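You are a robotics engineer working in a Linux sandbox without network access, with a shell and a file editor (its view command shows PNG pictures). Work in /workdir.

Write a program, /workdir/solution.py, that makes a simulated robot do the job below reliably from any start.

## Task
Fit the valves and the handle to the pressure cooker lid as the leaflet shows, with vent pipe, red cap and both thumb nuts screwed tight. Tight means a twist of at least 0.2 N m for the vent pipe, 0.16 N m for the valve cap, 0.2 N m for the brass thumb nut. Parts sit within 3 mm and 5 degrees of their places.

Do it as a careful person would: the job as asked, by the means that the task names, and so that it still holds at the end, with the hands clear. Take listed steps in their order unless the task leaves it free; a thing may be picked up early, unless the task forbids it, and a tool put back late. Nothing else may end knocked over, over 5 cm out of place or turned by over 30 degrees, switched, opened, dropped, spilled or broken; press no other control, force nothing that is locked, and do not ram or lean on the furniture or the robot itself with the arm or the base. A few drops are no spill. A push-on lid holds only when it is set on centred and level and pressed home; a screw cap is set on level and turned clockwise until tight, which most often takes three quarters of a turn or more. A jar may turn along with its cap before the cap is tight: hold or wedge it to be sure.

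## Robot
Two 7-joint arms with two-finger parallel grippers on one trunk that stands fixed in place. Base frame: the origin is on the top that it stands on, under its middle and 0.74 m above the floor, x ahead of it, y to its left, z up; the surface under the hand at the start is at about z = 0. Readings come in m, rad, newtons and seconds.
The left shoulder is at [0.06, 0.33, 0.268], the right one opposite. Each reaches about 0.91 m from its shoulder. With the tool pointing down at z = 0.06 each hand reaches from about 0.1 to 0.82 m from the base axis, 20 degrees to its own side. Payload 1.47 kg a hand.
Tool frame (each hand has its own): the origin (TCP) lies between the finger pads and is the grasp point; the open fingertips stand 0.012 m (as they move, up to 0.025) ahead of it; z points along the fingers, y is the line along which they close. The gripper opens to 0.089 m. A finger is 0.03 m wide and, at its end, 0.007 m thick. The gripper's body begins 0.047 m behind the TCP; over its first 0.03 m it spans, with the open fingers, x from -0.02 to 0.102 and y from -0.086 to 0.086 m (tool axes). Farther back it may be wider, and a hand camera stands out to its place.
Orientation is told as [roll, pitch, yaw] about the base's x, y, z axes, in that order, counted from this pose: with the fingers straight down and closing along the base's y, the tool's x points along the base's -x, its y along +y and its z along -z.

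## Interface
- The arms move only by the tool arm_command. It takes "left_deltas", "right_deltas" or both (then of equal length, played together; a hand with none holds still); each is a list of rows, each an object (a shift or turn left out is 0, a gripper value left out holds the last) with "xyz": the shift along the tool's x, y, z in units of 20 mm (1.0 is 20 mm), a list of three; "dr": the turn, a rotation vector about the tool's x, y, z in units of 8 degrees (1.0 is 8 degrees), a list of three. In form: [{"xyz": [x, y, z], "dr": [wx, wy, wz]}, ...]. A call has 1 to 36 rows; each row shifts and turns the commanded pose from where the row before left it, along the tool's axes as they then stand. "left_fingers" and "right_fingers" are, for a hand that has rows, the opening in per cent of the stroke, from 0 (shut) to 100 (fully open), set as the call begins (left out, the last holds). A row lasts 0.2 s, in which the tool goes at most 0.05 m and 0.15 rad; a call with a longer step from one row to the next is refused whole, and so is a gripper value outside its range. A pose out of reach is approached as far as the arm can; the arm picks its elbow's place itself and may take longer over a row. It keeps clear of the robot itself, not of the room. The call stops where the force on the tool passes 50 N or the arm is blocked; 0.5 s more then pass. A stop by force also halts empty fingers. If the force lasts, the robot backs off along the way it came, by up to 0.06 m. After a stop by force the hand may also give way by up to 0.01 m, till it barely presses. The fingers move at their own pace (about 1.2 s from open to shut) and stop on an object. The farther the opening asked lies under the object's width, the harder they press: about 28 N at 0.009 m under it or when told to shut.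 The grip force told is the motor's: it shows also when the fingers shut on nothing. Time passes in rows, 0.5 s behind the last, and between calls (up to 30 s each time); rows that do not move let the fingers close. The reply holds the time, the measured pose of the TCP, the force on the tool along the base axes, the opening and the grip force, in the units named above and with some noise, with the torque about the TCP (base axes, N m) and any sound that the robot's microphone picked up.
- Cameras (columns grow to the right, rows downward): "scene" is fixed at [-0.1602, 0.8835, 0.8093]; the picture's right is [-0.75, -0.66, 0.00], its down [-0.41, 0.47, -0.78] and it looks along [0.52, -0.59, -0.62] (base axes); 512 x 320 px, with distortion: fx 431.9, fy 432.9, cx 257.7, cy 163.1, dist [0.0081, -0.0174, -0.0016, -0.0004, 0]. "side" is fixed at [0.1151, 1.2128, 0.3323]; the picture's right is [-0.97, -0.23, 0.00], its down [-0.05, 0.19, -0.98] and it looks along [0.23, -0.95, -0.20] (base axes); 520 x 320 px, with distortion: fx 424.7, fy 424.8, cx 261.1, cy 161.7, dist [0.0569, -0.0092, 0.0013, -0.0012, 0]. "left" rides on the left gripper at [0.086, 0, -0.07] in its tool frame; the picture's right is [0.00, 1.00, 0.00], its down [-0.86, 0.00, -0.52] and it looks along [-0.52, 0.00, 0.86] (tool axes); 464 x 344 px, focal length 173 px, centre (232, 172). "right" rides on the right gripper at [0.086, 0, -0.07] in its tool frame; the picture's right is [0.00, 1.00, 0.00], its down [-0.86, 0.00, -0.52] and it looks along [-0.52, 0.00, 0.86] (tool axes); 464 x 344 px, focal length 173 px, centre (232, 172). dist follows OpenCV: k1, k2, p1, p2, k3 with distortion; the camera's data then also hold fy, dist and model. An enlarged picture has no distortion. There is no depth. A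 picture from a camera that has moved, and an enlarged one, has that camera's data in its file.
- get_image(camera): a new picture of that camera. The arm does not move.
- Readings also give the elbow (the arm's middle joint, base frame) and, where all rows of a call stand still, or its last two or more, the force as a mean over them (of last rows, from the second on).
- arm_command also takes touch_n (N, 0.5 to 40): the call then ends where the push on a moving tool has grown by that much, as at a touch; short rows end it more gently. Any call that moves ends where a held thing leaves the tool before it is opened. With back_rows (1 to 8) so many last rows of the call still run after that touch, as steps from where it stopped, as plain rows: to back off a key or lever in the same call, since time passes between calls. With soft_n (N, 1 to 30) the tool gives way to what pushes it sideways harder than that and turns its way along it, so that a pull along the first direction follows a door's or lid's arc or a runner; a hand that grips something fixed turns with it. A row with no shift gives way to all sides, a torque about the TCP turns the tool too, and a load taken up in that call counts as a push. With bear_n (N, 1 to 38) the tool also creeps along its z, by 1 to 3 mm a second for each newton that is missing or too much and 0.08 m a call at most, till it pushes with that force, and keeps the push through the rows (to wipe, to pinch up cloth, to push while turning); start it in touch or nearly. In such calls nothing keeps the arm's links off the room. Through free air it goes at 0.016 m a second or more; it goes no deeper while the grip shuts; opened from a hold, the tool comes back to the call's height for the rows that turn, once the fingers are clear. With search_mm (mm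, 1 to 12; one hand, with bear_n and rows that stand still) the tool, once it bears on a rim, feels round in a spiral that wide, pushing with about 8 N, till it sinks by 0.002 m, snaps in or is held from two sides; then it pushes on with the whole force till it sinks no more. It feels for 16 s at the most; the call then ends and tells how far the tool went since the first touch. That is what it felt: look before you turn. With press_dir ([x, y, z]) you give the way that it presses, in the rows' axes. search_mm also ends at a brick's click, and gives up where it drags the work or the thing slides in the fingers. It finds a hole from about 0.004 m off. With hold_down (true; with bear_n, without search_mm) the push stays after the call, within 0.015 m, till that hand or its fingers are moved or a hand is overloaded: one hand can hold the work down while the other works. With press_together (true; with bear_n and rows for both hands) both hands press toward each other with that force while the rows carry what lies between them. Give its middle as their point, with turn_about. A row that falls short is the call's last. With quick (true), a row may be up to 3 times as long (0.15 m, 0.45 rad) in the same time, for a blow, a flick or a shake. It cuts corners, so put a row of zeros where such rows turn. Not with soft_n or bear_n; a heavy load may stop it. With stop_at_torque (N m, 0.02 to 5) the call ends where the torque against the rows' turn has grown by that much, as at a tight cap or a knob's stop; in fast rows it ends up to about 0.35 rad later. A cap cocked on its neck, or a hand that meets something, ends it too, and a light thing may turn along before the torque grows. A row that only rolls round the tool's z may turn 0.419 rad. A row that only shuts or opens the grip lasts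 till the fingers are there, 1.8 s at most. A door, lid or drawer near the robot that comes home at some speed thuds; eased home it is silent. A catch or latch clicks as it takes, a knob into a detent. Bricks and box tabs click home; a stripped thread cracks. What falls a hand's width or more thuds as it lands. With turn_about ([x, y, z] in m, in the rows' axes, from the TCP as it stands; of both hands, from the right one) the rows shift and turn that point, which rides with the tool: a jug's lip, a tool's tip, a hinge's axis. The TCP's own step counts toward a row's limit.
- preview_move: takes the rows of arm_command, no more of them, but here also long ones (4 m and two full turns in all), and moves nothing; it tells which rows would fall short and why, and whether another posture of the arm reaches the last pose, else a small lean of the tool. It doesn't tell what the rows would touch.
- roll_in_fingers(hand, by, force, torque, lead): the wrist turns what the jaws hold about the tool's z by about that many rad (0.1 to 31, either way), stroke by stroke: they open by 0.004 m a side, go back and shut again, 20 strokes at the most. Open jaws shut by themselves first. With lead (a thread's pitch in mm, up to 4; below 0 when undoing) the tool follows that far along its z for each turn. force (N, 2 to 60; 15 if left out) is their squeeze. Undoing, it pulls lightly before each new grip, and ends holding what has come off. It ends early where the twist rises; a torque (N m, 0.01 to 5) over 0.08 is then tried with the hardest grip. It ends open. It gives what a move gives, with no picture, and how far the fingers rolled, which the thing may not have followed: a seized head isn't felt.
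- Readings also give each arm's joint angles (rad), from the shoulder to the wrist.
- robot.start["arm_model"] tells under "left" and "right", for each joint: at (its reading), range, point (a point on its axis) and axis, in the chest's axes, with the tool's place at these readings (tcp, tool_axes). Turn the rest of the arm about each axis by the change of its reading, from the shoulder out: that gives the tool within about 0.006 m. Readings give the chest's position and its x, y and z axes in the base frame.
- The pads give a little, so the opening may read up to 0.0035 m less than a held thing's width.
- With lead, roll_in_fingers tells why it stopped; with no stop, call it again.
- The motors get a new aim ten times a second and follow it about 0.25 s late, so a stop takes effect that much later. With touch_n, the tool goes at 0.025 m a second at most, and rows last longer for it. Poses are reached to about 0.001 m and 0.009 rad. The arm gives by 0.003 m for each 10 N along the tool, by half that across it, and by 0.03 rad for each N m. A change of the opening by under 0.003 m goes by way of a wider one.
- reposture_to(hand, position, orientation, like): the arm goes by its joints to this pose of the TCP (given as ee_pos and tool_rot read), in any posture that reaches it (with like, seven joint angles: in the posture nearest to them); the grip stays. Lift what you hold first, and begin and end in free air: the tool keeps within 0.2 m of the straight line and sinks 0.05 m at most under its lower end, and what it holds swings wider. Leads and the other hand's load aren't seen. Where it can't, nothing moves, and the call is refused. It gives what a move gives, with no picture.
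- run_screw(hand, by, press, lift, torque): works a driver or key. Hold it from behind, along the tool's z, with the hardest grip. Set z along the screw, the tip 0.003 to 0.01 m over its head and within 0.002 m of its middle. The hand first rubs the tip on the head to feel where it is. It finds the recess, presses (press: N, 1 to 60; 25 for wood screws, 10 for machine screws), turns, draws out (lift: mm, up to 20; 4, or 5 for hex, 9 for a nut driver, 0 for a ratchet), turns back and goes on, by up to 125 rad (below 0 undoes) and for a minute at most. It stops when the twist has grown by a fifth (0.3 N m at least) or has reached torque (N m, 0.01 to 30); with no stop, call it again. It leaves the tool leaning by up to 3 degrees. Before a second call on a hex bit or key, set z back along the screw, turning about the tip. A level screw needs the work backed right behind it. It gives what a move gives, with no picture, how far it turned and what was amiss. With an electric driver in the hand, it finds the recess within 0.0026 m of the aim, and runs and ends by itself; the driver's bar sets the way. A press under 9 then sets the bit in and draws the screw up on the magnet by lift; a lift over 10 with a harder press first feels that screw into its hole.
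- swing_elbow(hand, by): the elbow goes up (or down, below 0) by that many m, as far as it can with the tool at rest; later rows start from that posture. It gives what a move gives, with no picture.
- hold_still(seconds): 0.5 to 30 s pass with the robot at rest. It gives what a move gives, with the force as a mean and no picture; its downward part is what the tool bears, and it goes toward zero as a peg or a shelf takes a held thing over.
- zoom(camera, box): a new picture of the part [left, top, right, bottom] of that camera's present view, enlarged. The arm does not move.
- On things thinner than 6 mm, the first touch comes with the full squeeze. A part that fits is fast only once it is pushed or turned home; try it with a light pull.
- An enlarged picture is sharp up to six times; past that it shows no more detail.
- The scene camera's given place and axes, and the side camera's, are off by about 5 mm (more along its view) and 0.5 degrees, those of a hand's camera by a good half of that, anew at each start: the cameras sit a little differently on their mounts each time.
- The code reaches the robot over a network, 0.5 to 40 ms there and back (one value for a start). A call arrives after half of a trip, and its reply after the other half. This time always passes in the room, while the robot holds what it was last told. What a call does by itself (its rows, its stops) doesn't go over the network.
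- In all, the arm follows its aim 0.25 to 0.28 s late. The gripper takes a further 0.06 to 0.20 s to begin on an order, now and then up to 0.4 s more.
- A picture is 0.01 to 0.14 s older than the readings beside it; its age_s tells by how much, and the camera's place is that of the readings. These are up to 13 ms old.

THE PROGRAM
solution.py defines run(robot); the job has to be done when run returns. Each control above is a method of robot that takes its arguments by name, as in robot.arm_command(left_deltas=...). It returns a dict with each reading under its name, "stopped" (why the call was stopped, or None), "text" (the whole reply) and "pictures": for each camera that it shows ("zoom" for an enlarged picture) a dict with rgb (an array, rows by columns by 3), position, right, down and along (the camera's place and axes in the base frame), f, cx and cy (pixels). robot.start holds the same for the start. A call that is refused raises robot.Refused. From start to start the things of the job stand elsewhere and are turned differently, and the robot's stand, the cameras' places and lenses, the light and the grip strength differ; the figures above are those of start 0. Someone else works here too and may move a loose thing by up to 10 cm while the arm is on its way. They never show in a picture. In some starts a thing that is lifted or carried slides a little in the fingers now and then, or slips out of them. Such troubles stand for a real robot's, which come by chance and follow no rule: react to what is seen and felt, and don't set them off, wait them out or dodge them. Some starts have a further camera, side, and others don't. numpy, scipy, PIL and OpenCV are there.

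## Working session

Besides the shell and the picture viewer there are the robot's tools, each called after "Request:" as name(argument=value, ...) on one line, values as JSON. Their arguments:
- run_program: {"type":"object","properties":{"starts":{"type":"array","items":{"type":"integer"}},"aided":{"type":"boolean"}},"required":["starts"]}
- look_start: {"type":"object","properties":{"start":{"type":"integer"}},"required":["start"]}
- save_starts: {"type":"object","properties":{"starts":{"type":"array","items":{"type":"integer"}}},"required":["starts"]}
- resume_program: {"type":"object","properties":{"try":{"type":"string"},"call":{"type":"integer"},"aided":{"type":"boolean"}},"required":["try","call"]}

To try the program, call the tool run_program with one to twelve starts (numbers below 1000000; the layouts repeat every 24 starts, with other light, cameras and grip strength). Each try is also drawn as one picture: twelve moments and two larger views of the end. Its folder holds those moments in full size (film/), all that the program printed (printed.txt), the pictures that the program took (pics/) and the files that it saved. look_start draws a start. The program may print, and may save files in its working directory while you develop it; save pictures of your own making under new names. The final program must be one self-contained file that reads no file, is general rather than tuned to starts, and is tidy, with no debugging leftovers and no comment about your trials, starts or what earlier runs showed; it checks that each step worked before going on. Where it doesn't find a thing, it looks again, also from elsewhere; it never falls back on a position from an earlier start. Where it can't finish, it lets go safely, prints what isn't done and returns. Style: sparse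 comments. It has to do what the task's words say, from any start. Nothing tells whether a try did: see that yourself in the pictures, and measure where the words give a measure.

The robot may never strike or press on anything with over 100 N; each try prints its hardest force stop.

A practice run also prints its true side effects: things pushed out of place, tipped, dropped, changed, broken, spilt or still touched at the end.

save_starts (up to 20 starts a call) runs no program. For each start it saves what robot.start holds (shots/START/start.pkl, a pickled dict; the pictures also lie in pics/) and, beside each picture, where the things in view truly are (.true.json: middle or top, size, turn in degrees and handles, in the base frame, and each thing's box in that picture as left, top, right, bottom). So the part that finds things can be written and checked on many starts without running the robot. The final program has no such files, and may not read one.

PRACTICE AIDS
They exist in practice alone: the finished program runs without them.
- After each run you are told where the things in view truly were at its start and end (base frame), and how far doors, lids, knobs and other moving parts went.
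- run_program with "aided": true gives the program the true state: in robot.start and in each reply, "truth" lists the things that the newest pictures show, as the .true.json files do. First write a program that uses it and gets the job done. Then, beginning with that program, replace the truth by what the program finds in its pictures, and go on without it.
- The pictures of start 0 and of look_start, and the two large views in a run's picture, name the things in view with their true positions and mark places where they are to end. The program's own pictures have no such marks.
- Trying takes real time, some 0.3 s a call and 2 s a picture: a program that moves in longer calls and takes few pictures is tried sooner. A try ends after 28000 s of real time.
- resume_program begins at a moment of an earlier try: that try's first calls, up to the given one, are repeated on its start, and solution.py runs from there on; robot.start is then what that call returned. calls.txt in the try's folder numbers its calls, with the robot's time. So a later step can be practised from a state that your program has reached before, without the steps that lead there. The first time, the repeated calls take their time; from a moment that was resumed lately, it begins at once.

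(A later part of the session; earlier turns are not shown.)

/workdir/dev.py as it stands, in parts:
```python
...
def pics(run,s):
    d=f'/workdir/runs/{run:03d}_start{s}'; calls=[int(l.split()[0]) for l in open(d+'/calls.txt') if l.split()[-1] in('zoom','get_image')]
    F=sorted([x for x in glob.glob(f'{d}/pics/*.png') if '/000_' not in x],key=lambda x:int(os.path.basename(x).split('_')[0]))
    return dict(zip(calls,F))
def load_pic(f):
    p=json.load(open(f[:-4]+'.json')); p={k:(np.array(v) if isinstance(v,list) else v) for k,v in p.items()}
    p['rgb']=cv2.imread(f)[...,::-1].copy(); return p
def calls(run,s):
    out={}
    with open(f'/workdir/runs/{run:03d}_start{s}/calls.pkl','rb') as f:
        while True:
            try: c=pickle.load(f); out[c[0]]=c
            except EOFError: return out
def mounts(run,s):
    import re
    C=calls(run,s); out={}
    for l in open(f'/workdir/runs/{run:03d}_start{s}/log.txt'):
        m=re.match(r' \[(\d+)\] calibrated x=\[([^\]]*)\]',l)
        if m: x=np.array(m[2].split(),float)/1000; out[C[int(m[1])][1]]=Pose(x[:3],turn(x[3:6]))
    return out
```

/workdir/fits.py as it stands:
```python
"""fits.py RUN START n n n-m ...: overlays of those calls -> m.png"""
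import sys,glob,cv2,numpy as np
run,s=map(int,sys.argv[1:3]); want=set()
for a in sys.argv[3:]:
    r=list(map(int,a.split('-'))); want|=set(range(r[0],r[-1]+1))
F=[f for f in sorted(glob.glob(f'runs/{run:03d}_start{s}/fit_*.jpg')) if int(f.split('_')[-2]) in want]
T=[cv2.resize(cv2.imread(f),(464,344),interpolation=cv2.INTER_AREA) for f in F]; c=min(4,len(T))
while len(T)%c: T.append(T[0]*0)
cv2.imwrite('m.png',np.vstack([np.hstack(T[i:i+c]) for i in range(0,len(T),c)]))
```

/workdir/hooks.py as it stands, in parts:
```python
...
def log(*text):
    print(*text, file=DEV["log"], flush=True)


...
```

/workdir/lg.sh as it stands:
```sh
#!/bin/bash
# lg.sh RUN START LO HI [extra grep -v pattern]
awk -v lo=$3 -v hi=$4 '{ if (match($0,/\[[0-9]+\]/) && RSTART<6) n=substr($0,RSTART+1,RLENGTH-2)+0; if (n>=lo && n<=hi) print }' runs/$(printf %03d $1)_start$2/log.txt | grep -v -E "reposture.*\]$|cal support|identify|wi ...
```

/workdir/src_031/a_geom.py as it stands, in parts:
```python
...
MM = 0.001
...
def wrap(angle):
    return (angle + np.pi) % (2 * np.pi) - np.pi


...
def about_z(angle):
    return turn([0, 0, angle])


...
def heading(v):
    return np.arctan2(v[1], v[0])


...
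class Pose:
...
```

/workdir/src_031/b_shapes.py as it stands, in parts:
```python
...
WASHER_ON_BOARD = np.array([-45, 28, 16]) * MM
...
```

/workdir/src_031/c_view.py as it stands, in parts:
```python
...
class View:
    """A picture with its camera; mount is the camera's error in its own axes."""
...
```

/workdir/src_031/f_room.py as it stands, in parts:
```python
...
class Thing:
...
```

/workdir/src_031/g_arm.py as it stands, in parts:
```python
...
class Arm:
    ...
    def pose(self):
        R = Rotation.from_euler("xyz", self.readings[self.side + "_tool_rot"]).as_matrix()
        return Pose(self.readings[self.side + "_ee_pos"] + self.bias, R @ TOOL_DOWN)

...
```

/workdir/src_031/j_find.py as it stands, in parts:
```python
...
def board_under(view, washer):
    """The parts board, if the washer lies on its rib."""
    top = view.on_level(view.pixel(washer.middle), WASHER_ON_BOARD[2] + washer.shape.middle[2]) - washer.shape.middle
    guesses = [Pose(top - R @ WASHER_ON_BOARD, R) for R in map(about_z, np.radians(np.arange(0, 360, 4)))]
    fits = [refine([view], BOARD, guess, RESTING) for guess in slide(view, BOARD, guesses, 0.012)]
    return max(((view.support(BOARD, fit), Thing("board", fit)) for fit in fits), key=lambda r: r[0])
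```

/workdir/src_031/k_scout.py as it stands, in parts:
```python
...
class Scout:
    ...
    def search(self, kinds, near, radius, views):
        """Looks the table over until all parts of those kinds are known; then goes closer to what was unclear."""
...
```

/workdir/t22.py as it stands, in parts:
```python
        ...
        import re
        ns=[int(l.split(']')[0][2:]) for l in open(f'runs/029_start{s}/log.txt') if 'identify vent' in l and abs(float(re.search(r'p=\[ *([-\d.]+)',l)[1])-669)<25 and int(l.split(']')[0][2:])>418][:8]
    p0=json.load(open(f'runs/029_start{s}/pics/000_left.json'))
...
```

```bash
cd /workdir && for f in runs/031_*/log.txt runs/027_*/log.txt; do awk '/=====/{split($3,a,"="); st=a[2]} /above part/{printf "\n%s %s: ", FILENAME, st} / height part/{s=$0; sub(/.*part=/,"",s); gsub(/ +/," ",s); if (s!=last) printf "%s", s; last=s} /search_mm/{printf " SEARCH "}' $f; done | sed 's#runs/##; s#/log.txt##; s/_start/:/' | grep -v washer > a.txt; for k in vent plunger cap handle first second weight; do echo "$k: $(grep -c " $k" a.txt) total; multi:"; grep " $k" a.txt | awk -F'[' 'NF>4' | cut -c1-150; done
```

```text
vent: 24 total; multi:
031:101 vent: [-0.03 -0.41 13.7 ][0.11 0.16 9.5 ][-0.54 -0.2 7.6 ][-0.04 0.18 8.03]
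031:105 vent: [ 0.29 0.2 13.13][ 0.21 -0.71 10.03][ 0.02 -0.33 7.63][-0.21 -0.47 8.9 ]
031:111 vent: [-0.07 1.1 12.99][-1.2 0.12 9.99][-1.03 0.29 9.9 ][-0.52 -0.45 9.89] SEARCH [-0.22 0.46 8.12]
027:25 vent: [ 0.1 0.27 14.04][0.6 0. 9.44][ 0.31 -0.36 9.34][ 0.4 -0.24 7.74][0.19 0. 8.23]
027:31 vent: [-0.03 -0.31 13.38][-0.01 -0.26 9.68][-0.48 -0.07 7.88][-0.45 -0.15 7.92]
027:37 vent: [ 0. 0.27 13.93][-0.24 0.68 9.33][0.08 0.12 7.93][0.17 0.27 8.39]
plunger: 21 total; multi:
031:101 plunger: [ 0.33 0.08 15.55][ 0.42 -0.47 11.85][-0.04 0.09 2.44][-0.03 -0.41 2.2 ]
031:103 plunger: [ 0.66 0.43 14.78][-0.52 -0.75 10.09][-0.38 -0.74 2.59][-0.47 -1.04 2. ]
031:106 plunger: [ 0.17 0.21 15.09][0.39 0.23 6. ][ 0.49 -0.04 2.59][ 0.43 -0.18 2.16]
031:108 plunger: [-0.47 0.02 15.81][-0.68 -0.51 11.7 ][ 0.19 -0.04 2.51][0.27 0.01 1.98]
031:109 plunger: [-0.64 -0.31 16.1 ][ 0.47 -0.88 11.89][ 0.25 -0.58 2.19][ 0.22 -0.44 2.07]
031:110 plunger: [-0.28 0.4 16.03][-0.08 -0. 10.24][ 0.06 -0.15 10.24][ 0.14 -0.31 10.14] SEARCH [ 0.9 2. -0.78]
027:25 plunger: [ 0.22 -0.25 15.73][ 0.71 -0.6 6.83][ 0.61 -0.39 2.24][ 0.01 -0.66 2.02]
027:29 plunger: [ 0.19 -0.58 15.62][ 0.03 -0.47 11.52][ 0.21 -0.72 11.72][-0.09 -0.49 2.02][ 0.01 -0.83 2.06]
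027:31 plunger: [-0.31 0.19 15.11][ 0.02 0.35 12.01][-0.18 0.13 2.61][ 0.11 -0.81 2.33]
027:33 plunger: [-0.07 -0.22 15.7 ][-0.39 -0.49 3.7 ][-0.39 -0.44 3. ][-0.11 -0.69 2.83]
027:37 plunger: [ 0.11 0.19 15.85][-0.48 0.37 10.84][-0.31 0.55 2.55][-0.12 0.37 1.8 ]
027:39 plunger: [-0.4 0.18 14.84][0.45 0. 6.24][ 0.46 -0.06 2.44][ 0.89 -0.46 2.08]
027:46 plunger: [ 0.25 -0.26 15.69][ 0.45 -0.59 6.19][ 0.55 -0.35 2.99][ 0.89 -0.44 2.35]
027:47 plunger: [ 0.5 0.37 16.33][-1.21 -0.18 12.63][-0.82 -0.28 11.63][-0.84 -0.38 2.33][-1.07 -0.14 2.17]
cap: 22 total; multi:
031:101 cap: [-0.99 -0.07 26.87][ 0.96 0.1 13.27][ 0.82 0.08 13.27][ 1. -0.29 13.27] SEARCH [-2.83 0.01 6.01]
031:103 cap: [ 0.33 0.34 27.16][-0.38 0.45 13.46][-0.89 -0.2 13.46][-0.88 0.36 13.46] SEARCH [-0.62 0.65 5.92]
031:104 cap: [ 0.1 0.15 27.58][0.51 0.03 9.18][ 0.27 -0.11 6.18][0.49 0.23 5.99]
031:105 cap: [-0.08 -0.32 26.91][-0.05 0.84 13.31][ 0.72 -0.24 5.81][ 0.68 -0.35 5.53]
031:106 cap: [-0.31 -0.02 26.95][ 0.13 0.43 14.75][ 0.15 0.15 14.75][ 0.08 -0.41 14.55] SEARCH [ 0.98 -0.59 6.59]
031:108 cap: [ 0.08 -0.48 27.17][-0.42 -0.75 13.37][-0.7 -0.62 13.37][-0.42 -0.52 13.37] SEARCH [ 1.35 -0.74 5.82]
031:109 cap: [-0.11 0.81 26.6 ][-0.3 -0.4 13.2][-0.31 -0.69 13.2 ][-0.66 -0.11 13.2 ] SEARCH [0.17 1.22 5.58]
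031:111 cap: [ 0.95 0.09 27.54][-0.28 0.74 13.64][-0.37 0.53 13.64][-0.4 0.11 13.14] SEARCH [2.93 3.71 5.64]
027:24 cap: [-0.02 -0.07 27.42][-0.21 -0.48 13.62][-0.06 -0.52 13.62][-0.08 -0.43 13.62] SEARCH [-6.86 -1.8 5.61]
027:25 cap: [-0.2 -0.14 27.44][-0.83 -0.21 13.44][-0.76 -0.42 13.24][ 0.23 -0.31 5.73][0.43 0.23 6.28]
027:31 cap: [-0.01 0.04 27.15][ 0.11 -0.51 13.55][-0.01 -0.24 6.35][0.13 0.05 6.11]
027:33 cap: [ 0.03 0.39 26.88][-0.64 1.51 13.28][-1. 1.55 13.28][-1.19 1.46 13.08] SEARCH [ 0.01 -0.56 5.78]
027:37 cap: [-0.15 0.22 27.06][-0.16 -0.2 13.26][-0.66 0.24 5.65][-0.27 0.61 6.34]
027:46 cap: [ 0.17 -0.46 28.02][ 0.31 -0.44 13.52][ 0.82 -0.72 13.52][ 0.08 -0.21 5.92][-0.38 -0.51 5.83]
027:47 cap: [-0.12 -0.27 26.5 ][ 0.83 -0.47 13.3 ][ 0.68 -0.61 13.3 ][ 0.75 -1.11 13.2 ] SEARCH [-3.67 0.18 12.79]
handle: 21 total; multi:
031:104 handle: [ 0.32 -0.2 25.44][ 1.25 -0.52 12.44][ 0.41 -0.42 -0.46][ 0.23 -0.12 1.44]
031:105 handle: [-0.36 -0.06 26.46][-0.37 -0.49 23.76][ 0.52 -0.76 22.56][-0.24 -1.3 22.06] SEARCH [ 2.3 -2.29 2.75]
031:106 handle: [-0.04 -0.22 26.54][-0.29 -0.46 14.04][-0.24 -1.19 -0.06][-0.84 -1.34 0.16]
031:109 handle: [-0.77 0.11 26.28][-0.51 -0.52 23.58][-0.83 -0.47 23.37][-0.88 -0.49 23.37] SEARCH [-0.38 -2.45 1.95]
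031:110 handle: [ 0.01 0.01 26.31][-0.42 -0.12 23.61][-0.35 -0.33 23.61] SEARCH [-5.81 -0.55 2.2 ]
031:111 handle: [-0.02 0.21 25.59][-0.65 -0.39 8.59][-0.64 -0.25 8.59][-0.66 -0.42 8.49][-0.5 -0.49 2.96]
027:31 handle: [-0.2 0.41 26.17][-0.12 0.34 22.47][-0.38 -0.11 -0.63][-0.41 -0.25 1.49]
027:33 handle: [ 0.18 -0.14 25.8 ][-1.82 -0.49 23.3 ][-1.06 0.07 23.4 ][-1.11 -0.15 23.4 ] SEARCH [ 2.33 -2.26 1.62]
027:37 handle: [ 0.03 0.44 25.82][-0.24 0.01 23.73][ 0.07 -0.38 22.94][-0.59 -0.23 3.2 ][ 0.92 -0.64 1.31]
027:39 handle: [-1.06 -0.04 26.44][0.47 0.65 5.34][ 0.33 -0.3 -0.66][ 0.94 -0.43 2.4 ]
027:47 handle: [-0.48 -0.67 26.82][-0.31 0. 27.22][ 0.03 0.6 27.32][ 0.37 0.6 27.32] SEARCH [-1.51 1.15 1.89]
first: 21 total; multi:
031:100 first: [-0.11 0.18 25.52][ 0.13 -0.7 22.62][-0.13 -0.81 22.42][-0.17 0.5 13.32][-0.29 0.62 13.18]
031:102 first: [ 0.47 -0.09 26.26][ 0.27 0.01 19.66][ 0.3 0.14 14.25][ 0.28 -0.04 13.84]
031:104 first: [-0.46 -0.17 25.78][-0.24 0.18 22.08][-0.51 0.47 22.28][ 0.43 0.02 12.98][ 0.45 -0.31 13.2 ]
027:37 first: [ 0.03 -0.28 26.05][ 0.11 -0.07 22.25][ 0.05 -0.14 12.45][-0.21 -0.81 13.68]
027:46 first: [ 0.31 0.02 25.46][ 0.66 -1.37 23.06][ 0.29 0.11 13.06][ 0.62 0.08 13.36]
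second: 21 total; multi:
031:104 second: [-0.21 -0.28 26.18][-0.11 0.72 22.08][ 0.43 -0.08 12.78][ 0.8 0.04 12.88]
031:106 second: [-0. -0.48 26.24][-0.09 -0.13 22.14][-0.06 0.25 13.24][-0.03 0.02 13.46]
031:110 second: [ 0.36 -0.2 25.28][ 0.84 -0.71 17.28][ 0.9 -0.34 13.29][ 0.51 -0.51 13.26]
031:111 second: [-0.12 0.34 26.06][ 0.15 0.18 22.16][ 0.51 -0.03 13.06][ 0.24 0.04 13.23]
027:24 second: [-0.65 0.05 25.76][-0.43 0.33 22.36][ 0.12 0.24 13.45][ 0.17 -0.13 13.63]
027:43 second: [-0.24 0.25 26.09][-0.64 0.14 19.49][-0.5 -0.2 13.89][-0.38 0.31 13.06]
weight: 21 total; multi:
031:101 weight: [-0.25 -0.02 44.93][ 0.27 -0.2 27.43][-0.29 -0.29 25.84][-0.24 -0.16 26.08]
031:103 weight: [-0.23 0.16 44.61][-0.72 -0.73 30.41][-0.52 -0.51 25.61][-0.36 0.12 25.37]
031:105 weight: [-0.11 -0.34 44.47][ 0.02 -0.19 32.57][-0.37 -0.71 25.06][-0.13 -0.42 25.78]
027:47 weight: [-0.38 -0.17 45.05][-0.61 0.13 32.25][-0.34 -0.44 25.85][-0.15 -0.33 25.88]
```

```bash
cd /workdir && W=170 ./lg.sh 31 102 66 110 "truth|examine $" ; echo; W=170 ./lg.sh 31 110 108 345 "examine $|\{\} p=|inspect $| lid rim|align|mark" | grep -E "plan|SETB|examine|load|take|fingers'" | cut -c1-150
```

```text
 [68] ===== step=washer real=163
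 [74] examine washer merit=1.3 d=[-0.22 0.17 -0.53] axis=[-0. 0. 1.] views=2
 [74] plan side=right cost=0.0 place=direct
 [75] t=103 r {'right_fingers': 46.4} p=[ 466.41 -450.16 108.03] w=41.0 F=[-1.1, -0.4, -0.5]
 [77] t=108 r {'touch_n': 5} p=[ 525.71 -377.76 51.83] w=41.0 F=[-0.9, -0.2, -0.2]
 [79] take washer support=0.92 d=[-0.24 -0. 0. ] p=[ 525.16 -379.45 17.37]
 [80] t=110 r {} p=[ 525.27 -379.96 45.87] w=41.0 F=[-0.3, 0.2, -0.1]
 [81] t=111 r {'touch_n': 4} p=[ 525.57 -379.96 39.87] w=41.0 F=[0.8, -0.3, 0.9] STOP2 touch
 [81] SETBACK why=the fingers met something beside the washer
 [82] t=112 r {} p=[ 523.17 -379.86 109.47] w=41.0 F=[-0.1, 0.2, 0.2]
 [86] lid rim=0.92 support=0.87 p=[ 328.17 -139.57 0. ] yaw=135.49
 [93] examine washer merit=1.3 d=[ 0.18 -0.16 0.16] axis=[ 0. -0. 1.] views=2
 [93] plan side=right cost=0.33 place=direct
 [95] t=139 r {'touch_n': 5} p=[ 524.77 -379.08 52.37] w=41.0 F=[-0.6, 0.0, -0.3]
 [97] take washer support=0.85 d=[-0.02 0.04 0. ] p=[ 525.32 -379.56 17.54]
 [98] t=140 r {} p=[ 526.16 -380.06 46.75] w=41.0 F=[0.1, 0.0, -0.1]
 [99] t=141 r {} p=[ 525.26 -379.56 46.85] w=41.0 F=[0.6, -0.3, -1.0]
 [100] t=142 r {'touch_n': 4} p=[ 524.96 -379.66 38.35] w=41.0 F=[0.3, 0.3, 0.4]
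 [101] t=143 r {'right_fingers': 0.0} p=[ 525.16 -379.66 38.45] w=24.1 F=[0.1, 0.1, 0.6]
 [103] load support=0.76 free=[0 1] d=[ 0.03 -0.28 -0. ] tilt=[-0. -0. -0.]
 [104] t=146 r {} p=[ 524.96 -379.2 108.34] w=24.1 F=[1.3, 0.5, -0.2]
 [107] mark stub support=0.84 d=[ 0.07 0.32 -0. ]
 [107] align d=[ 0.07 0.32 -0. ] turn=0.0 p=[ 328.24 -139.25 0. ] yaw=135.49
 [107] load support=0.52 free=[0 1] d=[-2.7 -0.02 -0. ] tilt=[-0. 0. -0.]
 [107] load support=0.54 free=[0 1 2 4] d=[-1.92 0.06 -0.02] tilt=[-0. -9.51 -0. ]
 [107] SLID shift=2.7 tilt=9.51
 [107] SETBACK why=the washer has slid in the fingers
 [110] load support=0.38 free=[0 1] d=[-0.02 0.08 -0. ] tilt=[ 0. -0. 0.]
 [110] load support=0.41 free=[0 1 2 4] d=[-2.79 0.12 2.79] tilt=[-0. -3.07 -0. ]

 [109] t=142 r {'right_fingers': 47.8} p=[ 713.11 -446.12 99.1 ] w=42.4 F=[0.5, 0.5, -0.4]
 [112] take vent pipe support=0.78 d=[ 0.35 -0.24 -0. ] p=[ 713.54 -447.84 19.65]
 [118] t=152 r {'right_fingers': 0.0} p=[ 713.63 -448.25 28.35] w=26.9 F=[-0.5, -0.4, 0.8]
 [120] load support=0.82 free=[0 1] d=[ 0.29 0.12 -0. ] tilt=[-0. -0. 0.]
 [124] SETBACK why=the vent pipe has slipped
 [125] t=162 r {'right_fingers': 7.8} p=[ 403.12 -212.59 106.67] w=7.8 F=[-0.3, 0.5, -0.2]
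 [149] examine vent pipe merit=1.03 d=[-0.2 0.29 -0.06] axis=[ 0.78 -0.5 -0.39] views=2
 [149] plan side=right cost=0.34 place=[ 0.56 -0.28 0. ]
 [151] t=205 r {'right_fingers': 47.8} p=[ 553.12 -248.97 97.34] w=42.7 F=[0.2, 0.3, -0.7]
 [154] take vent pipe support=0.7 d=[-0.53 0.44 0. ] p=[ 563.06 -254.7 10.06]
 [158] t=213 r {'right_fingers': 0.0} p=[ 553.14 -248.74 28.38] w=26.7 F=[-0.2, 0.6, 0.1]
 [160] load support=0.74 free=[0 1] d=[0.37 0.2 0.01] tilt=[ 0. 0. -0.]
 [163] SETBACK why=the vent pipe has slipped
 [164] t=219 r {'right_fingers': 8.0} p=[ 552.6 -248.51 96.92] w=8.1 F=[-0.5, 0.1, -0.2]
 [191] examine vent pipe merit=0.98 d=[ 0.67 -0.64 0.15] axis=[ 0.51 -0.77 -0.39] views=2
 [191] plan side=right cost=1.55 place=[ 0.56 -0.28 0. ]
 [196] t=273 r {'right_fingers': 47.8} p=[ 510.91 -268.84 97.48] w=42.8 F=[0.4, 0.2, 0.2]
 [199] take vent pipe support=0.77 d=[-0.73 0.5 -0. ] p=[ 514.29 -274.53 10.09]
 [203] t=281 r {'right_fingers': 0.0} p=[ 510.02 -268.67 26.8 ] w=26.5 F=[-1.1, 1.2, -0.5]
 [205] load support=0.68 free=[0 1] d=[-0.04 0.44 -0. ] tilt=[-0. -0. 0.]
 [209] load support=0.67 free=[0 1] d=[-0.08 -0.01 0. ] tilt=[-0. 0. 0.]
 [209] load support=0.75 free=[0 1 2 4] d=[-1.32 -0.08 1.4 ] tilt=[-0. -0.06 0. ]
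 [212] t=294 r {'right_fingers': 37.6} p=[ 577.21 -285.49 29.07] w=32.9 F=[0.2, 0.6, -0.2]
 [219] examine vent pipe merit=1.03 d=[-2.31 -5.17 -3.27] axis=[-0.45 -0.8 -0.39] views=2
 [219] plan side=right cost=0.57 place=[ 0.56 -0.28 0. ]
 [221] t=310 r {'right_fingers': 47.8} p=[ 573.56 -290.91 97.05] w=42.0 F=[0.4, -0.3, -1.1]
 [224] take vent pipe support=0.69 d=[-0.21 0.3 -0. ] p=[ 567.76 -301.37 10.03]
 [228] t=318 r {'right_fingers': 0.0} p=[ 573.53 -291.23 27.53] w=26.2 F=[-0.3, 0.4, 0.2]
 [230] load support=0.71 free=[0 1] d=[ 1.24 -0.23 -0.02] tilt=[-0. -0. -0.]
 [234] load support=0.79 free=[0 1] d=[-0.14 0.5 0. ] tilt=[ 0. -0. 0.]
 [234] load support=0.79 free=[0 1 2 4] d=[-0.53 0.44 0.23] tilt=[ 0. -0.16 0. ]
 [237] t=333 r {'right_fingers': 37.3} p=[ 543.26 -277.88 28.87] w=33.3 F=[-0.4, 0.1, 0.1]
 [244] examine vent pipe merit=0.95 d=[-1.16 4.36 -0. ] axis=[ 0.86 0.52 -0. ] views=2
 [244] plan side=right cost=5.45 place=[ 0.56 -0.28 0. ]
 [246] t=348 r {'right_fingers': 47.8} p=[ 560.77 -262.87 100.47] w=41.8 F=[0.3, -0.4, -0.5]
 [249] take vent pipe support=0.79 d=[0.75 0.73 0. ] p=[ 557.17 -264.8 13.3 ]
 [255] t=357 r {'right_fingers': 0.0} p=[ 561.58 -262.56 29.82] w=26.9 F=[-0.3, 0.7, 1.4]
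 [257] load support=0.71 free=[0 1] d=[ 1.56 0.14 -1.3 ] tilt=[0. 0. 0.]
 [262] load support=0.81 free=[0 1] d=[0.25 0.02 0. ] tilt=[0. 0. 0.]
 [262] load support=0.93 free=[0 1 2 4] d=[-1.14 0.05 1.24] tilt=[-0. 2.33 -0. ]
 [265] t=373 r {'right_fingers': 38.0} p=[ 551.54 -293.23 27.33] w=34.0 F=[0.3, -0.2, -0.2]
 [272] examine vent pipe merit=1.25 d=[-0.55 1. -0.02] axis=[-0. 0. 1.] views=2
 [272] plan side=right cost=0.11 place=direct
 [274] t=387 r {'right_fingers': 47.8} p=[ 560.73 -277.36 98.83] w=43.2 F=[0.7, 0.2, -0.2]
 [277] take vent pipe support=0.81 d=[ 0.57 -0.09 0. ] p=[ 561.25 -277.59 19.65]
 [281] t=395 r {'right_fingers': 0.0} p=[ 561.62 -277.19 29.34] w=26.9 F=[-0.7, 0.6, 0.3]
 [283] load support=0.85 free=[0 1] d=[0.16 0.14 0. ] tilt=[ 0. -0. 0.]
 [285] SETBACK why=the vent pipe has slipped
 [286] t=400 r {'right_fingers': 8.2} p=[ 562.17 -277.63 98.1 ] w=8.0 F=[-0.6, -0.3, 0.6]
 [299] examine vent pipe merit=1.04 d=[-1.91 0.12 0.2 ] axis=[-0.13 -0.92 -0.38] views=2
 [299] plan side=right cost=0.67 place=[ 0.56 -0.28 0. ]
 [301] t=424 r {'right_fingers': 47.8} p=[ 552.15 -309.06 97.06] w=42.6 F=[-0.6, -0.8, -0.7]
 [304] take vent pipe support=0.72 d=[-0.08 -0.1 -0. ] p=[ 551.27 -322.04 10.13]
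 [309] t=432 r {'right_fingers': 0.0} p=[ 552.92 -310.06 27.96] w=25.8 F=[-0.9, 0.2, 0.3]
 [311] load support=0.73 free=[0 1] d=[ 1.42 -0.39 -0.03] tilt=[-0. -0. -0.]
 [315] load support=0.71 free=[0 1] d=[0.84 0.39 0. ] tilt=[0. 0. 0.]
 [315] load support=0.75 free=[0 1 2 4] d=[-0.58 0.16 2.52] tilt=[0. 2.75 0. ]
 [318] t=448 r {'right_fingers': 36.8} p=[ 540.46 -280.69 29.14] w=33.3 F=[0.9, -0.5, 0.8]
 [325] examine vent pipe merit=0.95 d=[ 0.43 -3.67 -0.02] axis=[ 0.86 0.52 -0. ] views=2
 [325] plan side=right cost=5.86 place=[ 0.56 -0.28 0. ]
 [327] t=464 r {'right_fingers': 47.8} p=[ 561.14 -272.24 100.41] w=42.3 F=[0.0, 0.3, 0.2]
 [330] take vent pipe support=0.79 d=[0.69 0.49 0. ] p=[ 558.01 -274.48 13.3 ]
 [333] t=471 r {'right_fingers': 0.0} p=[ 562.16 -271.23 31.44] w=26.8 F=[-0.2, -0.7, 1.0]
 [335] load support=0.79 free=[0 1] d=[ 0.67 0.15 -0.56] tilt=[-0. 0. -0.]
 [339] SETBACK why=the vent pipe has slipped
 [340] t=479 r {'right_fingers': 7.9} p=[ 557.16 -267.78 162.7 ] w=7.9 F=[0.1, -0.1, 0.3]
```

```bash
cd /workdir && grep -H "has slipped\|has slid" runs/02[7-9]_*/log.txt runs/03*/log.txt | sed 's#runs/##; s#/log.txt##; s/SETBACK why=the //; s/_start/:/' | awk '{printf "%s; ", $0} END{print ""}' | tr -s ' '; for r in "120 125" "160 164" "283 286" "335 340"; do W=260 ./lg.sh 31 110 $r | grep -v load; grep -E "^ +\[($(seq -s'|' $r))\].*repost" runs/031_start110/log.txt | cut -c1-260; done
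```

```text
027:29: [362] handle has slipped; 027:40: [194] plunger has slipped; 027:40: [227] plunger has slipped; 027:40: [289] plunger has slipped; 027:41: [203] plunger has slipped; 027:43: [134] vent pipe has slipped; 027:47: [128] vent pipe has slipped; 027:47: [166] vent pipe has slipped; 027:47: [167] vent pipe has slipped; 029:52: [431] nut has slipped; 029:52: [493] nut has slipped; 029:52: [534] nut has slipped; 029:60: [388] vent pipe has slipped; 029:64: [418] vent pipe has slipped; 029:65: [426] vent pipe has slipped; 030:49: [350] vent pipe has slipped; 030:51: [218] weight has slipped; 030:57: [88] plunger has slipped; 030:57: [492] cap has slipped; 030:57: [591] cap has slipped; 030:57: [591] GAVE UP why=the cap has slipped; 030:57: [697] vent pipe has slipped; 030:64: [181] nut has slipped; 030:64: [405] weight has slipped; 030:64: [452] weight has slipped; 030:64: [452] GAVE UP why=the weight has slipped; 030:66: [196] cap has slipped; 030:66: [391] nut has slipped; 030:66: [478] nut has slipped; 030:66: [509] nut has slipped; 030:69: [414] handle has slipped; 031:102: [107] washer has slid in the fingers; 031:102: [397] handle has slipped; 031:106: [378] nut has slipped; 031:106: [536] weight has slipped; 031:110: [124] vent pipe has slipped; 031:110: [163] vent pipe has slipped; 031:110: [285] vent pipe has slipped; 031:110: [339] vent pipe has slipped; 031:111: [314] handle has slipped; 
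 [121] t=155 r {} p=[ 712.62 -448.09 99.27] w=26.9 F=[-0.1, -0.2, -0.8]
 [123] t=159 r reposture {} p=[ 403.02 -212.59 106.67] w=0.0 F=[-0.9, -0.3, 0.3] stopped (right hand): the held thing left the tool; the commanded pose is now the measured one
 [124] SETBACK why=the vent pipe has slipped
 [125] t=162 r {'right_fingers': 7.8} p=[ 403.12 -212.59 106.67] w=7.8 F=[-0.3, 0.5, -0.2]
   [122] t=157 r reposture {} p=[ 593.42 -289.09  128.27] w=26.9 F=[0.5, 0.5, -0.3] M=[0.0, -0.02, 0.01]
   [123] t=159 r reposture {} p=[ 403.02 -212.59  106.67] w=0.0 F=[-0.9, -0.3, 0.3] M=[0.0, -0.01, -0.03] stopped (right hand): the held thing left the tool; the commanded pose is now the measured one
 [161] t=215 r {} p=[ 552. -247.91 97.12] w=26.2 F=[-0.3, 0.0, -1.1]
 [162] t=216 r reposture {} p=[ 552.9 -248.11 97.12] w=0.2 F=[-0.2, -0.4, -0.5] stopped (right hand): the held thing left the tool; the commanded pose is now the measured one
 [163] SETBACK why=the vent pipe has slipped
 [164] t=219 r {'right_fingers': 8.0} p=[ 552.6 -248.51 96.92] w=8.1 F=[-0.5, 0.1, -0.2]
   [162] t=216 r reposture {} p=[ 552.9  -248.11   97.12] w=0.2 F=[-0.2, -0.4, -0.5] M=[-0.03, -0.03, 0.0] stopped (right hand): the held thing left the tool; the commanded pose is now the measured one
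 [284] t=397 r {} p=[ 562.07 -277.73 98.3 ] w=8.6 F=[0.3, -0.4, -0.1]
 [285] SETBACK why=the vent pipe has slipped
 [286] t=400 r {'right_fingers': 8.2} p=[ 562.17 -277.63 98.1 ] w=8.0 F=[-0.6, -0.3, 0.6]
 [336] t=473 r {} p=[ 561.66 -272.48 99.8 ] w=26.8 F=[-0.3, 0.3, -0.2]
 [337] t=475 r reposture {} p=[ 561.46 -271.78 170.3 ] w=23.8 F=[0.3, 0.0, -0.1] heard: thud
 [338] t=476 r reposture {} p=[ 557.06 -268.18 162.4 ] w=0.1 F=[0.4, 0.6, -0.7] stopped (right hand): the held thing left the tool; the commanded pose is now the measured one
 [339] SETBACK why=the vent pipe has slipped
 [340] t=479 r {'right_fingers': 7.9} p=[ 557.16 -267.78 162.7 ] w=7.9 F=[0.1, -0.1, 0.3]
   [337] t=475 r reposture {} p=[ 561.46 -271.78  170.3 ] w=23.8 F=[0.3, 0.0, -0.1] M=[-0.03, -0.04, -0.01] heard: thud
   [338] t=476 r reposture {} p=[ 557.06 -268.18  162.4 ] w=0.1 F=[0.4, 0.6, -0.7] M=[0.01, -0.02, 0.02] stopped (right hand): the held thing left the tool; the commanded pose is now the measured one
```

```bash
cd /workdir && grep -H -E "\] board " runs/031_*/log.txt | sed 's#runs/##; s#/log.txt##' | cut -c1-120; N=$(grep -E "\] board " runs/031_start102/log.txt | head -1 | sed -E 's/^ \[([0-9]+)\].*/\1/'); python3 fits.py 31 102 $N 79 97 103 107 110 2>&1 | tail -3; sed -n 1,125p src/f_room.py
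```

```text
031_start100: [52] board support=0.7 p=[ 471.01 -503.7    -0.  ] yaw=-44.87
031_start101: [51] board support=0.91 p=[  91.79 -121.82   -0.  ] yaw=-138.98
031_start102: [52] board support=0.62 p=[ 552.54 -427.62   -0.  ] yaw=-25.51
031_start103: [53] board support=0.83 p=[ 447.43 -451.82   -0.  ] yaw=-46.61
031_start104: [57] board support=0.79 p=[ 549.12 -433.43   -0.  ] yaw=-47.07
031_start105: [61] board support=0.74 p=[ 534.19 -470.66   -0.  ] yaw=-72.52
031_start106: [63] board support=0.92 p=[ 545.7  -443.75   -0.  ] yaw=-49.77
031_start107: [54] board support=0.85 p=[ 540.52 -455.22   -0.  ] yaw=-49.79
031_start108: [60] board support=0.93 p=[ 632.46 -401.32   -0.  ] yaw=-51.04
031_start109: [48] board support=0.94 p=[ 430.11 -420.64   -0.  ] yaw=-78.68
031_start110: [60] board support=0.9 p=[ 483.69 -457.88   -0.  ] yaw=-77.71
031_start111: [48] board support=0.86 p=[ 554.5  -436.89   -0.  ] yaw=-51.48

# ---------------------------------------------------------------- what stands where

class Thing:
    def __init__(self, kind, pose):
        self.kind, self.pose = kind, pose
        self.shape = BOARD if kind == "board" else SHAPES[kind]
        self.snags = []  # closing lines along which the fingers have met something beside it

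    @property
    def middle(self):
        return self.pose(self.shape.middle)


class Room:
    def __init__(self):
        self.map, self.views = TableMap(), []
        self.table, self.half, self.walls = Pose(), np.ones(2), []
        self.lid = self.leaflet = None
        self.loose, self.last_seen = [], {}
        self.keep_off = [np.zeros(3)]  # places near which nothing is put down
        self.on_lid = dict(ON_LID)

    def read_map(self):
        """Takes lid and leaflet from the map; tells whether they were plain to see."""
        if self.map.sure.sum() * self.map.CELL ** 2 < 0.1:
            return False
        lid_rating, lid = self.map.lid()
        leaflet_rating, self.leaflet = self.map.leaflet(lid)
        self.lid = Pose(lid)
        self.add_view()
        return min(lid_rating, leaflet_rating) > 1.5

    def add_view(self, view=None):
        """Brings leaflet and walls up to date; only the side that the leaflet faces is taken to be open."""
        if view:
            self.map.add(view)
            self.views.append(view)
        fit = refine(self.views[-8:], LEAFLET, self.leaflet, np.array([0.02, 0.02, 0, 0, 0, 0.08]),
                     reaches=(12, 8, 5, 3, 2))
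        if np.linalg.norm(fit.p - self.leaflet.p) < 0.04:
            self.leaflet = fit
        self.table, self.half = self.map.outline()
        self.walls = []
        for k, side in (0, -1), (0, 1), (1, -1), (1, 1):
            normal = side * self.table.R[:, k]
            behind = normal @ self.leaflet.R[:, 1]
            edge = max(normal @ self.table.p + self.half[k], 0.06 * normal[0] + 0.33 * abs(normal[1]) + 0.07)
            if behind > -0.7:
                self.walls.append((normal, edge + (-0.005 if behind > 0.7 else 0.08)))

    def site(self, step, height=None):
        return self.lid @ Pose([*step.spot, LID.height + (step.rise if height is None else height)])

    def on_table(self, P, inset=0.0):
        return (np.abs(self.table.inverse()(P)[..., :2]) < self.half - inset).all(-1)

    def solids(self, skip=()):
        out = [(t.shape, t.pose) for t in self.loose if t not in skip]
        if self.lid:
            out += [(LID, self.lid)] + [(s, self.lid @ p) for name, (s, p) in self.on_lid.items() if name not in skip]
        return out

    def gap_to_things(self, balls, skip=()):
        """The gap from balls to the table and all on it but the leaflet."""
        gap = lowest(balls)
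        if gap < 0.16:
            for shape, pose in self.solids(skip):
                near = np.linalg.norm(balls[:, :3] - pose(shape.middle), axis=1) - balls[:, 3] < shape.reach + gap
                if near.any():
                    gap = min(gap, (shape.distance((balls[near, :3] - pose.p) @ pose.R) - balls[near, 3]).min())
        return gap

    def gap_to_leaflet(self, balls):
        if self.leaflet is None:
            return lowest(balls) - 0.19
        return (LEAFLET.distance(self.leaflet.inverse()(balls[:, :3])) - balls[:, 3]).min()

    def gap_to_walls(self, balls):
        return min([(offset - balls[:, :3] @ normal - balls[:, 3]).min() for normal, offset in self.walls] + [1.0])

    def from_lid(self, P):
        return np.linalg.norm((P - self.lid.p)[..., :2], axis=-1)

    def level(self, spot):
        """The height of what a part would rest on there."""
        out = self.from_lid(spot)
        if out < LID.radius:
            return np.interp(-out, -LID.profile[1:, 0], LID.profile[1:, 1])
        for board in (t for t in self.loose if t.kind == "board"):
            local = board.pose.inverse()(spot)[:2]
            under = ((local > BOARD.low[:, :2]) & (local < BOARD.high[:, :2])).all(1)
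            if under.any():
                return BOARD.high[under, 2].max()
        return 0.0

    def levels(self, spot, kind):
        """The heights that a part seen about there may rest at."""
        levels, out = {self.level(spot)}, self.from_lid(spot)
        if abs(out - 0.135) < 0.03:
            levels |= {0.0, LID.height}
        if kind == "washer" and out > LID.radius:
            levels.add(WASHER_ON_BOARD[2])
        return sorted(levels)

    def forget(self, thing):
        self.loose = [other for other in self.loose if other is not thing]
        self.last_seen[thing.kind] = thing.middle

    def free_spots(self, near, reach, shoulders, skip=()):
        """Places on the table with room round them; first those near a point and handy for one of the shoulders."""
        x, y = np.meshgrid(np.arange(0.1, 0.8, 0.02), np.arange(-0.8, 0.8, 0.02))
        spots = np.c_[x.ravel(), y.ravel(), np.zeros(x.size)]
        gap = np.min([shape.distance(pose.inverse()(spots + 0.004 * UP)) for shape, pose in self.solids(skip)], axis=0)
        apart = cdist(spots, self.keep_off).min(1) - min(reach, 0.045)
        free = (self.on_table(spots, reach + 0.07) & (gap > reach + 0.03) & (apart > 0.15)
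                & (LEAFLET.distance(self.leaflet.inverse()(spots)) > reach + 0.06))
        away = cdist(spots[:, :2], np.array(shoulders)[:, :2])
        cost = (np.linalg.norm((spots - near)[:, :2], axis=1) + 3 * np.maximum(0, reach + 0.07 - gap)
                + 2 * np.maximum(0, 0.25 - apart) + 5 * np.maximum(0, np.abs(away - 0.43) - 0.13).min(1))
        picked = []
        for spot in spots[free][np.argsort(cost[free])]:
            if all(np.linalg.norm(spot - other) > 0.07 for other in picked):
                picked.append(spot)
        return picked
```

View /workdir/m.png

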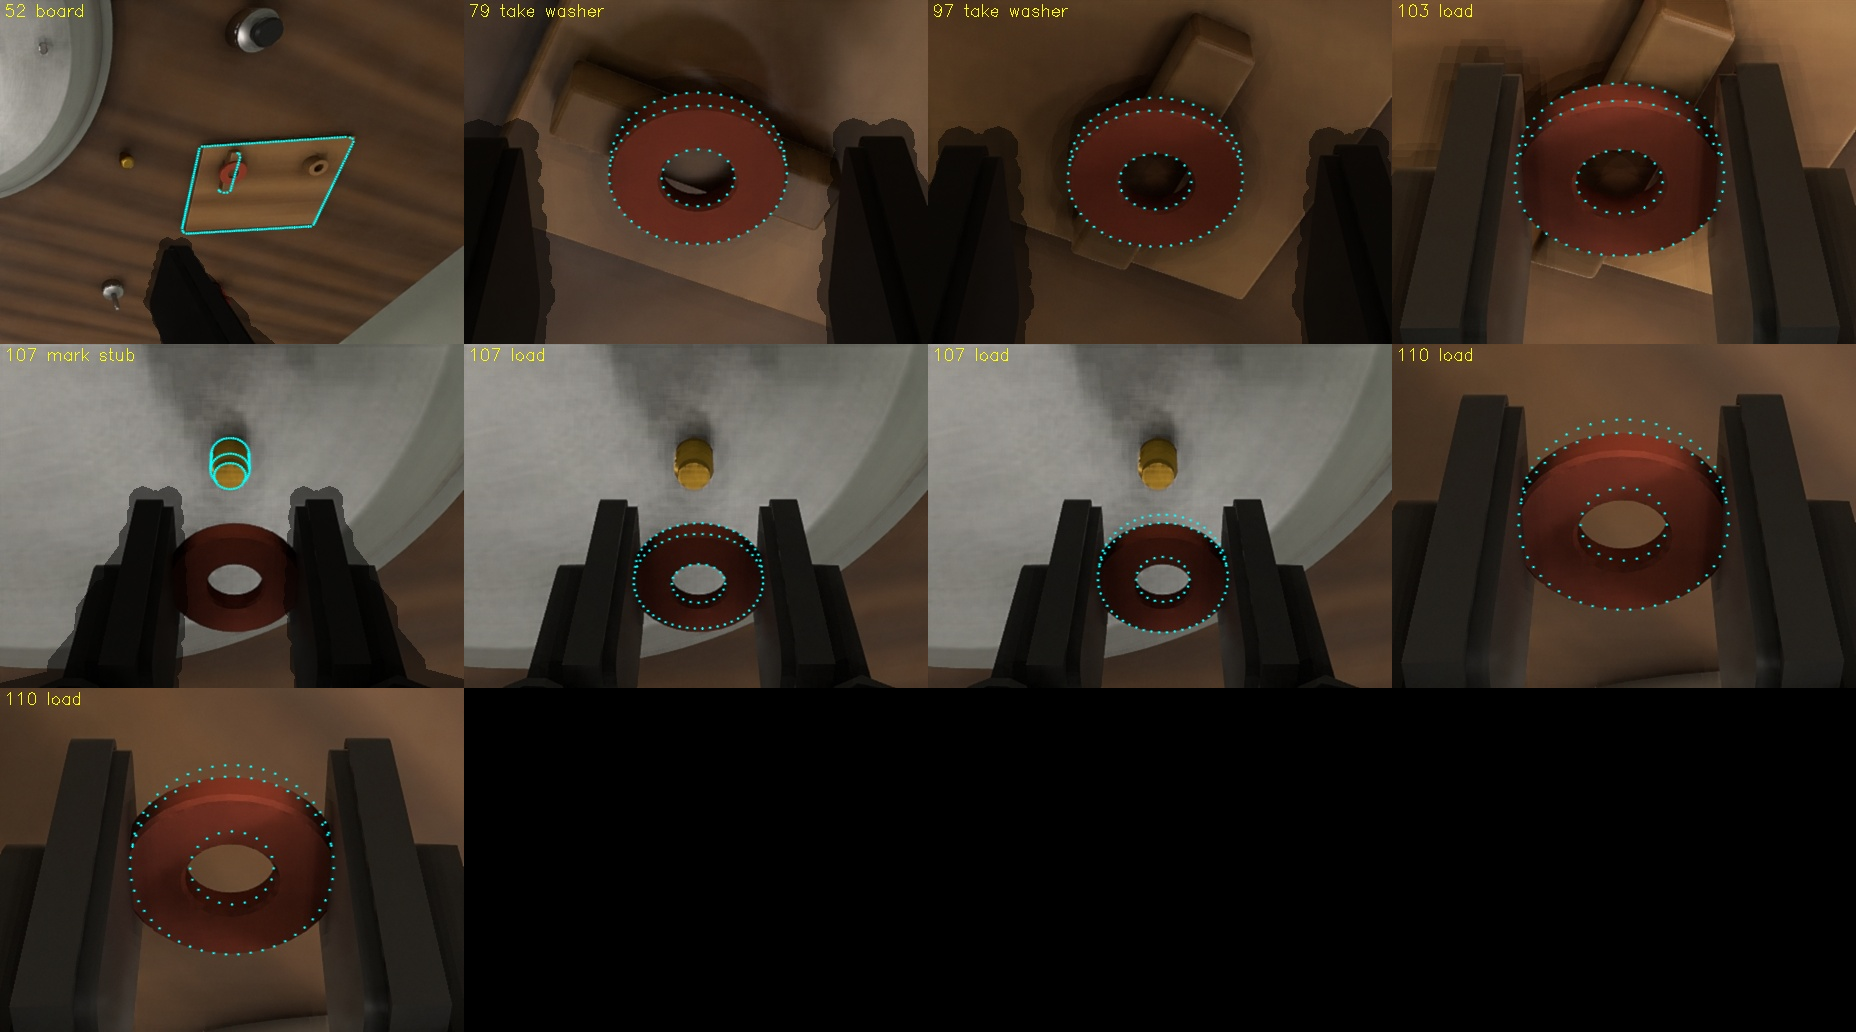

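```bash
cd /workdir && cat > t26.py <<'E'
from dev import *
import re
T={100:(470,-498,-45),101:(91,-123,-139),102:(553,-424,-26),103:(451,-449,-47),104:(546,-427,-47),105:(537,-470,-73),106:(546,-444,-50),107:(536,-448,-50),108:(633,-401,-51),109:(431,-421,-79),110:(483,-459,-78),111:(551,-433,-52)}
for s,t in T.items():
    L=open(f'runs/031_start{s}/log.txt').read(); n=int(re.search(r'\[(\d+)\] examine washer',L)[1])
    P=pics(31,s); C=calls(31,s); M=mounts(31,s); ks=[k for k in P if k<=n][-2:]
    vs=[View(load_pic(P[k]),M[C[k][1]]) for k in ks]
    R=about_z(np.radians(t[2])); w=Thing('washer',Pose(np.array([*t[:2],0])*MM+R@WASHER_ON_BOARD))
    out=[]
    for v in vs:
        t0=time.time(); sup,b=board_under(v,w); out.append(f'{sup:.2f} d={((b.pose.p[:2]*1000)-t[:2]).round(1)} dy={np.degrees(wrap(heading(b.pose.R[:,0])-np.radians(t[2]))):.0f} {time.time()-t0:.1f}s')
    print(s,out)
E
python3 t26.py
```

```text
100 ['0.00 d=[ 0.3 -0.7] dy=0 0.9s', '0.00 d=[ 1.4 -1.4] dy=0 0.9s']
101 ['0.00 d=[-1.6 -1.3] dy=-0 0.9s', '0.00 d=[-0.2 -0.6] dy=-0 0.9s']
102 ['0.00 d=[1.6 0.7] dy=0 0.9s', '0.00 d=[ 1.  -0.5] dy=0 1.0s']
103 ['0.00 d=[-0.   0.1] dy=0 0.9s', '0.00 d=[0.2 1. ] dy=0 0.9s']
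104 ['0.00 d=[ 0.3 -1.2] dy=-0 0.8s', '0.00 d=[-0.2 -0.4] dy=-0 0.8s']
105 ['0.00 d=[ 1.7 -1.3] dy=1 1.1s', '0.00 d=[1.  0.6] dy=0 1.0s']
106 ['0.00 d=[ 1.  -1.4] dy=0 1.0s', '0.00 d=[-0.5 -0.4] dy=0 0.8s']
107 ['0.00 d=[ 0.9 -0.8] dy=-0 0.8s', '0.00 d=[ 0.  -0.4] dy=-0 0.8s']
108 ['0.00 d=[ 1.  -1.7] dy=-0 0.8s', '0.00 d=[-0.1 -0.7] dy=-0 0.9s']
109 ['0.00 d=[-2.4 -0.3] dy=1 0.9s', '0.00 d=[-0.5  0.6] dy=0 0.9s']
110 ['0.00 d=[0.7 0.8] dy=0 1.1s', '0.00 d=[ 0.3 -0.1] dy=0 0.8s']
111 ['0.00 d=[ 2.  -1.7] dy=0 1.0s', '0.00 d=[ 1.2 -0.6] dy=0 1.0s']
```

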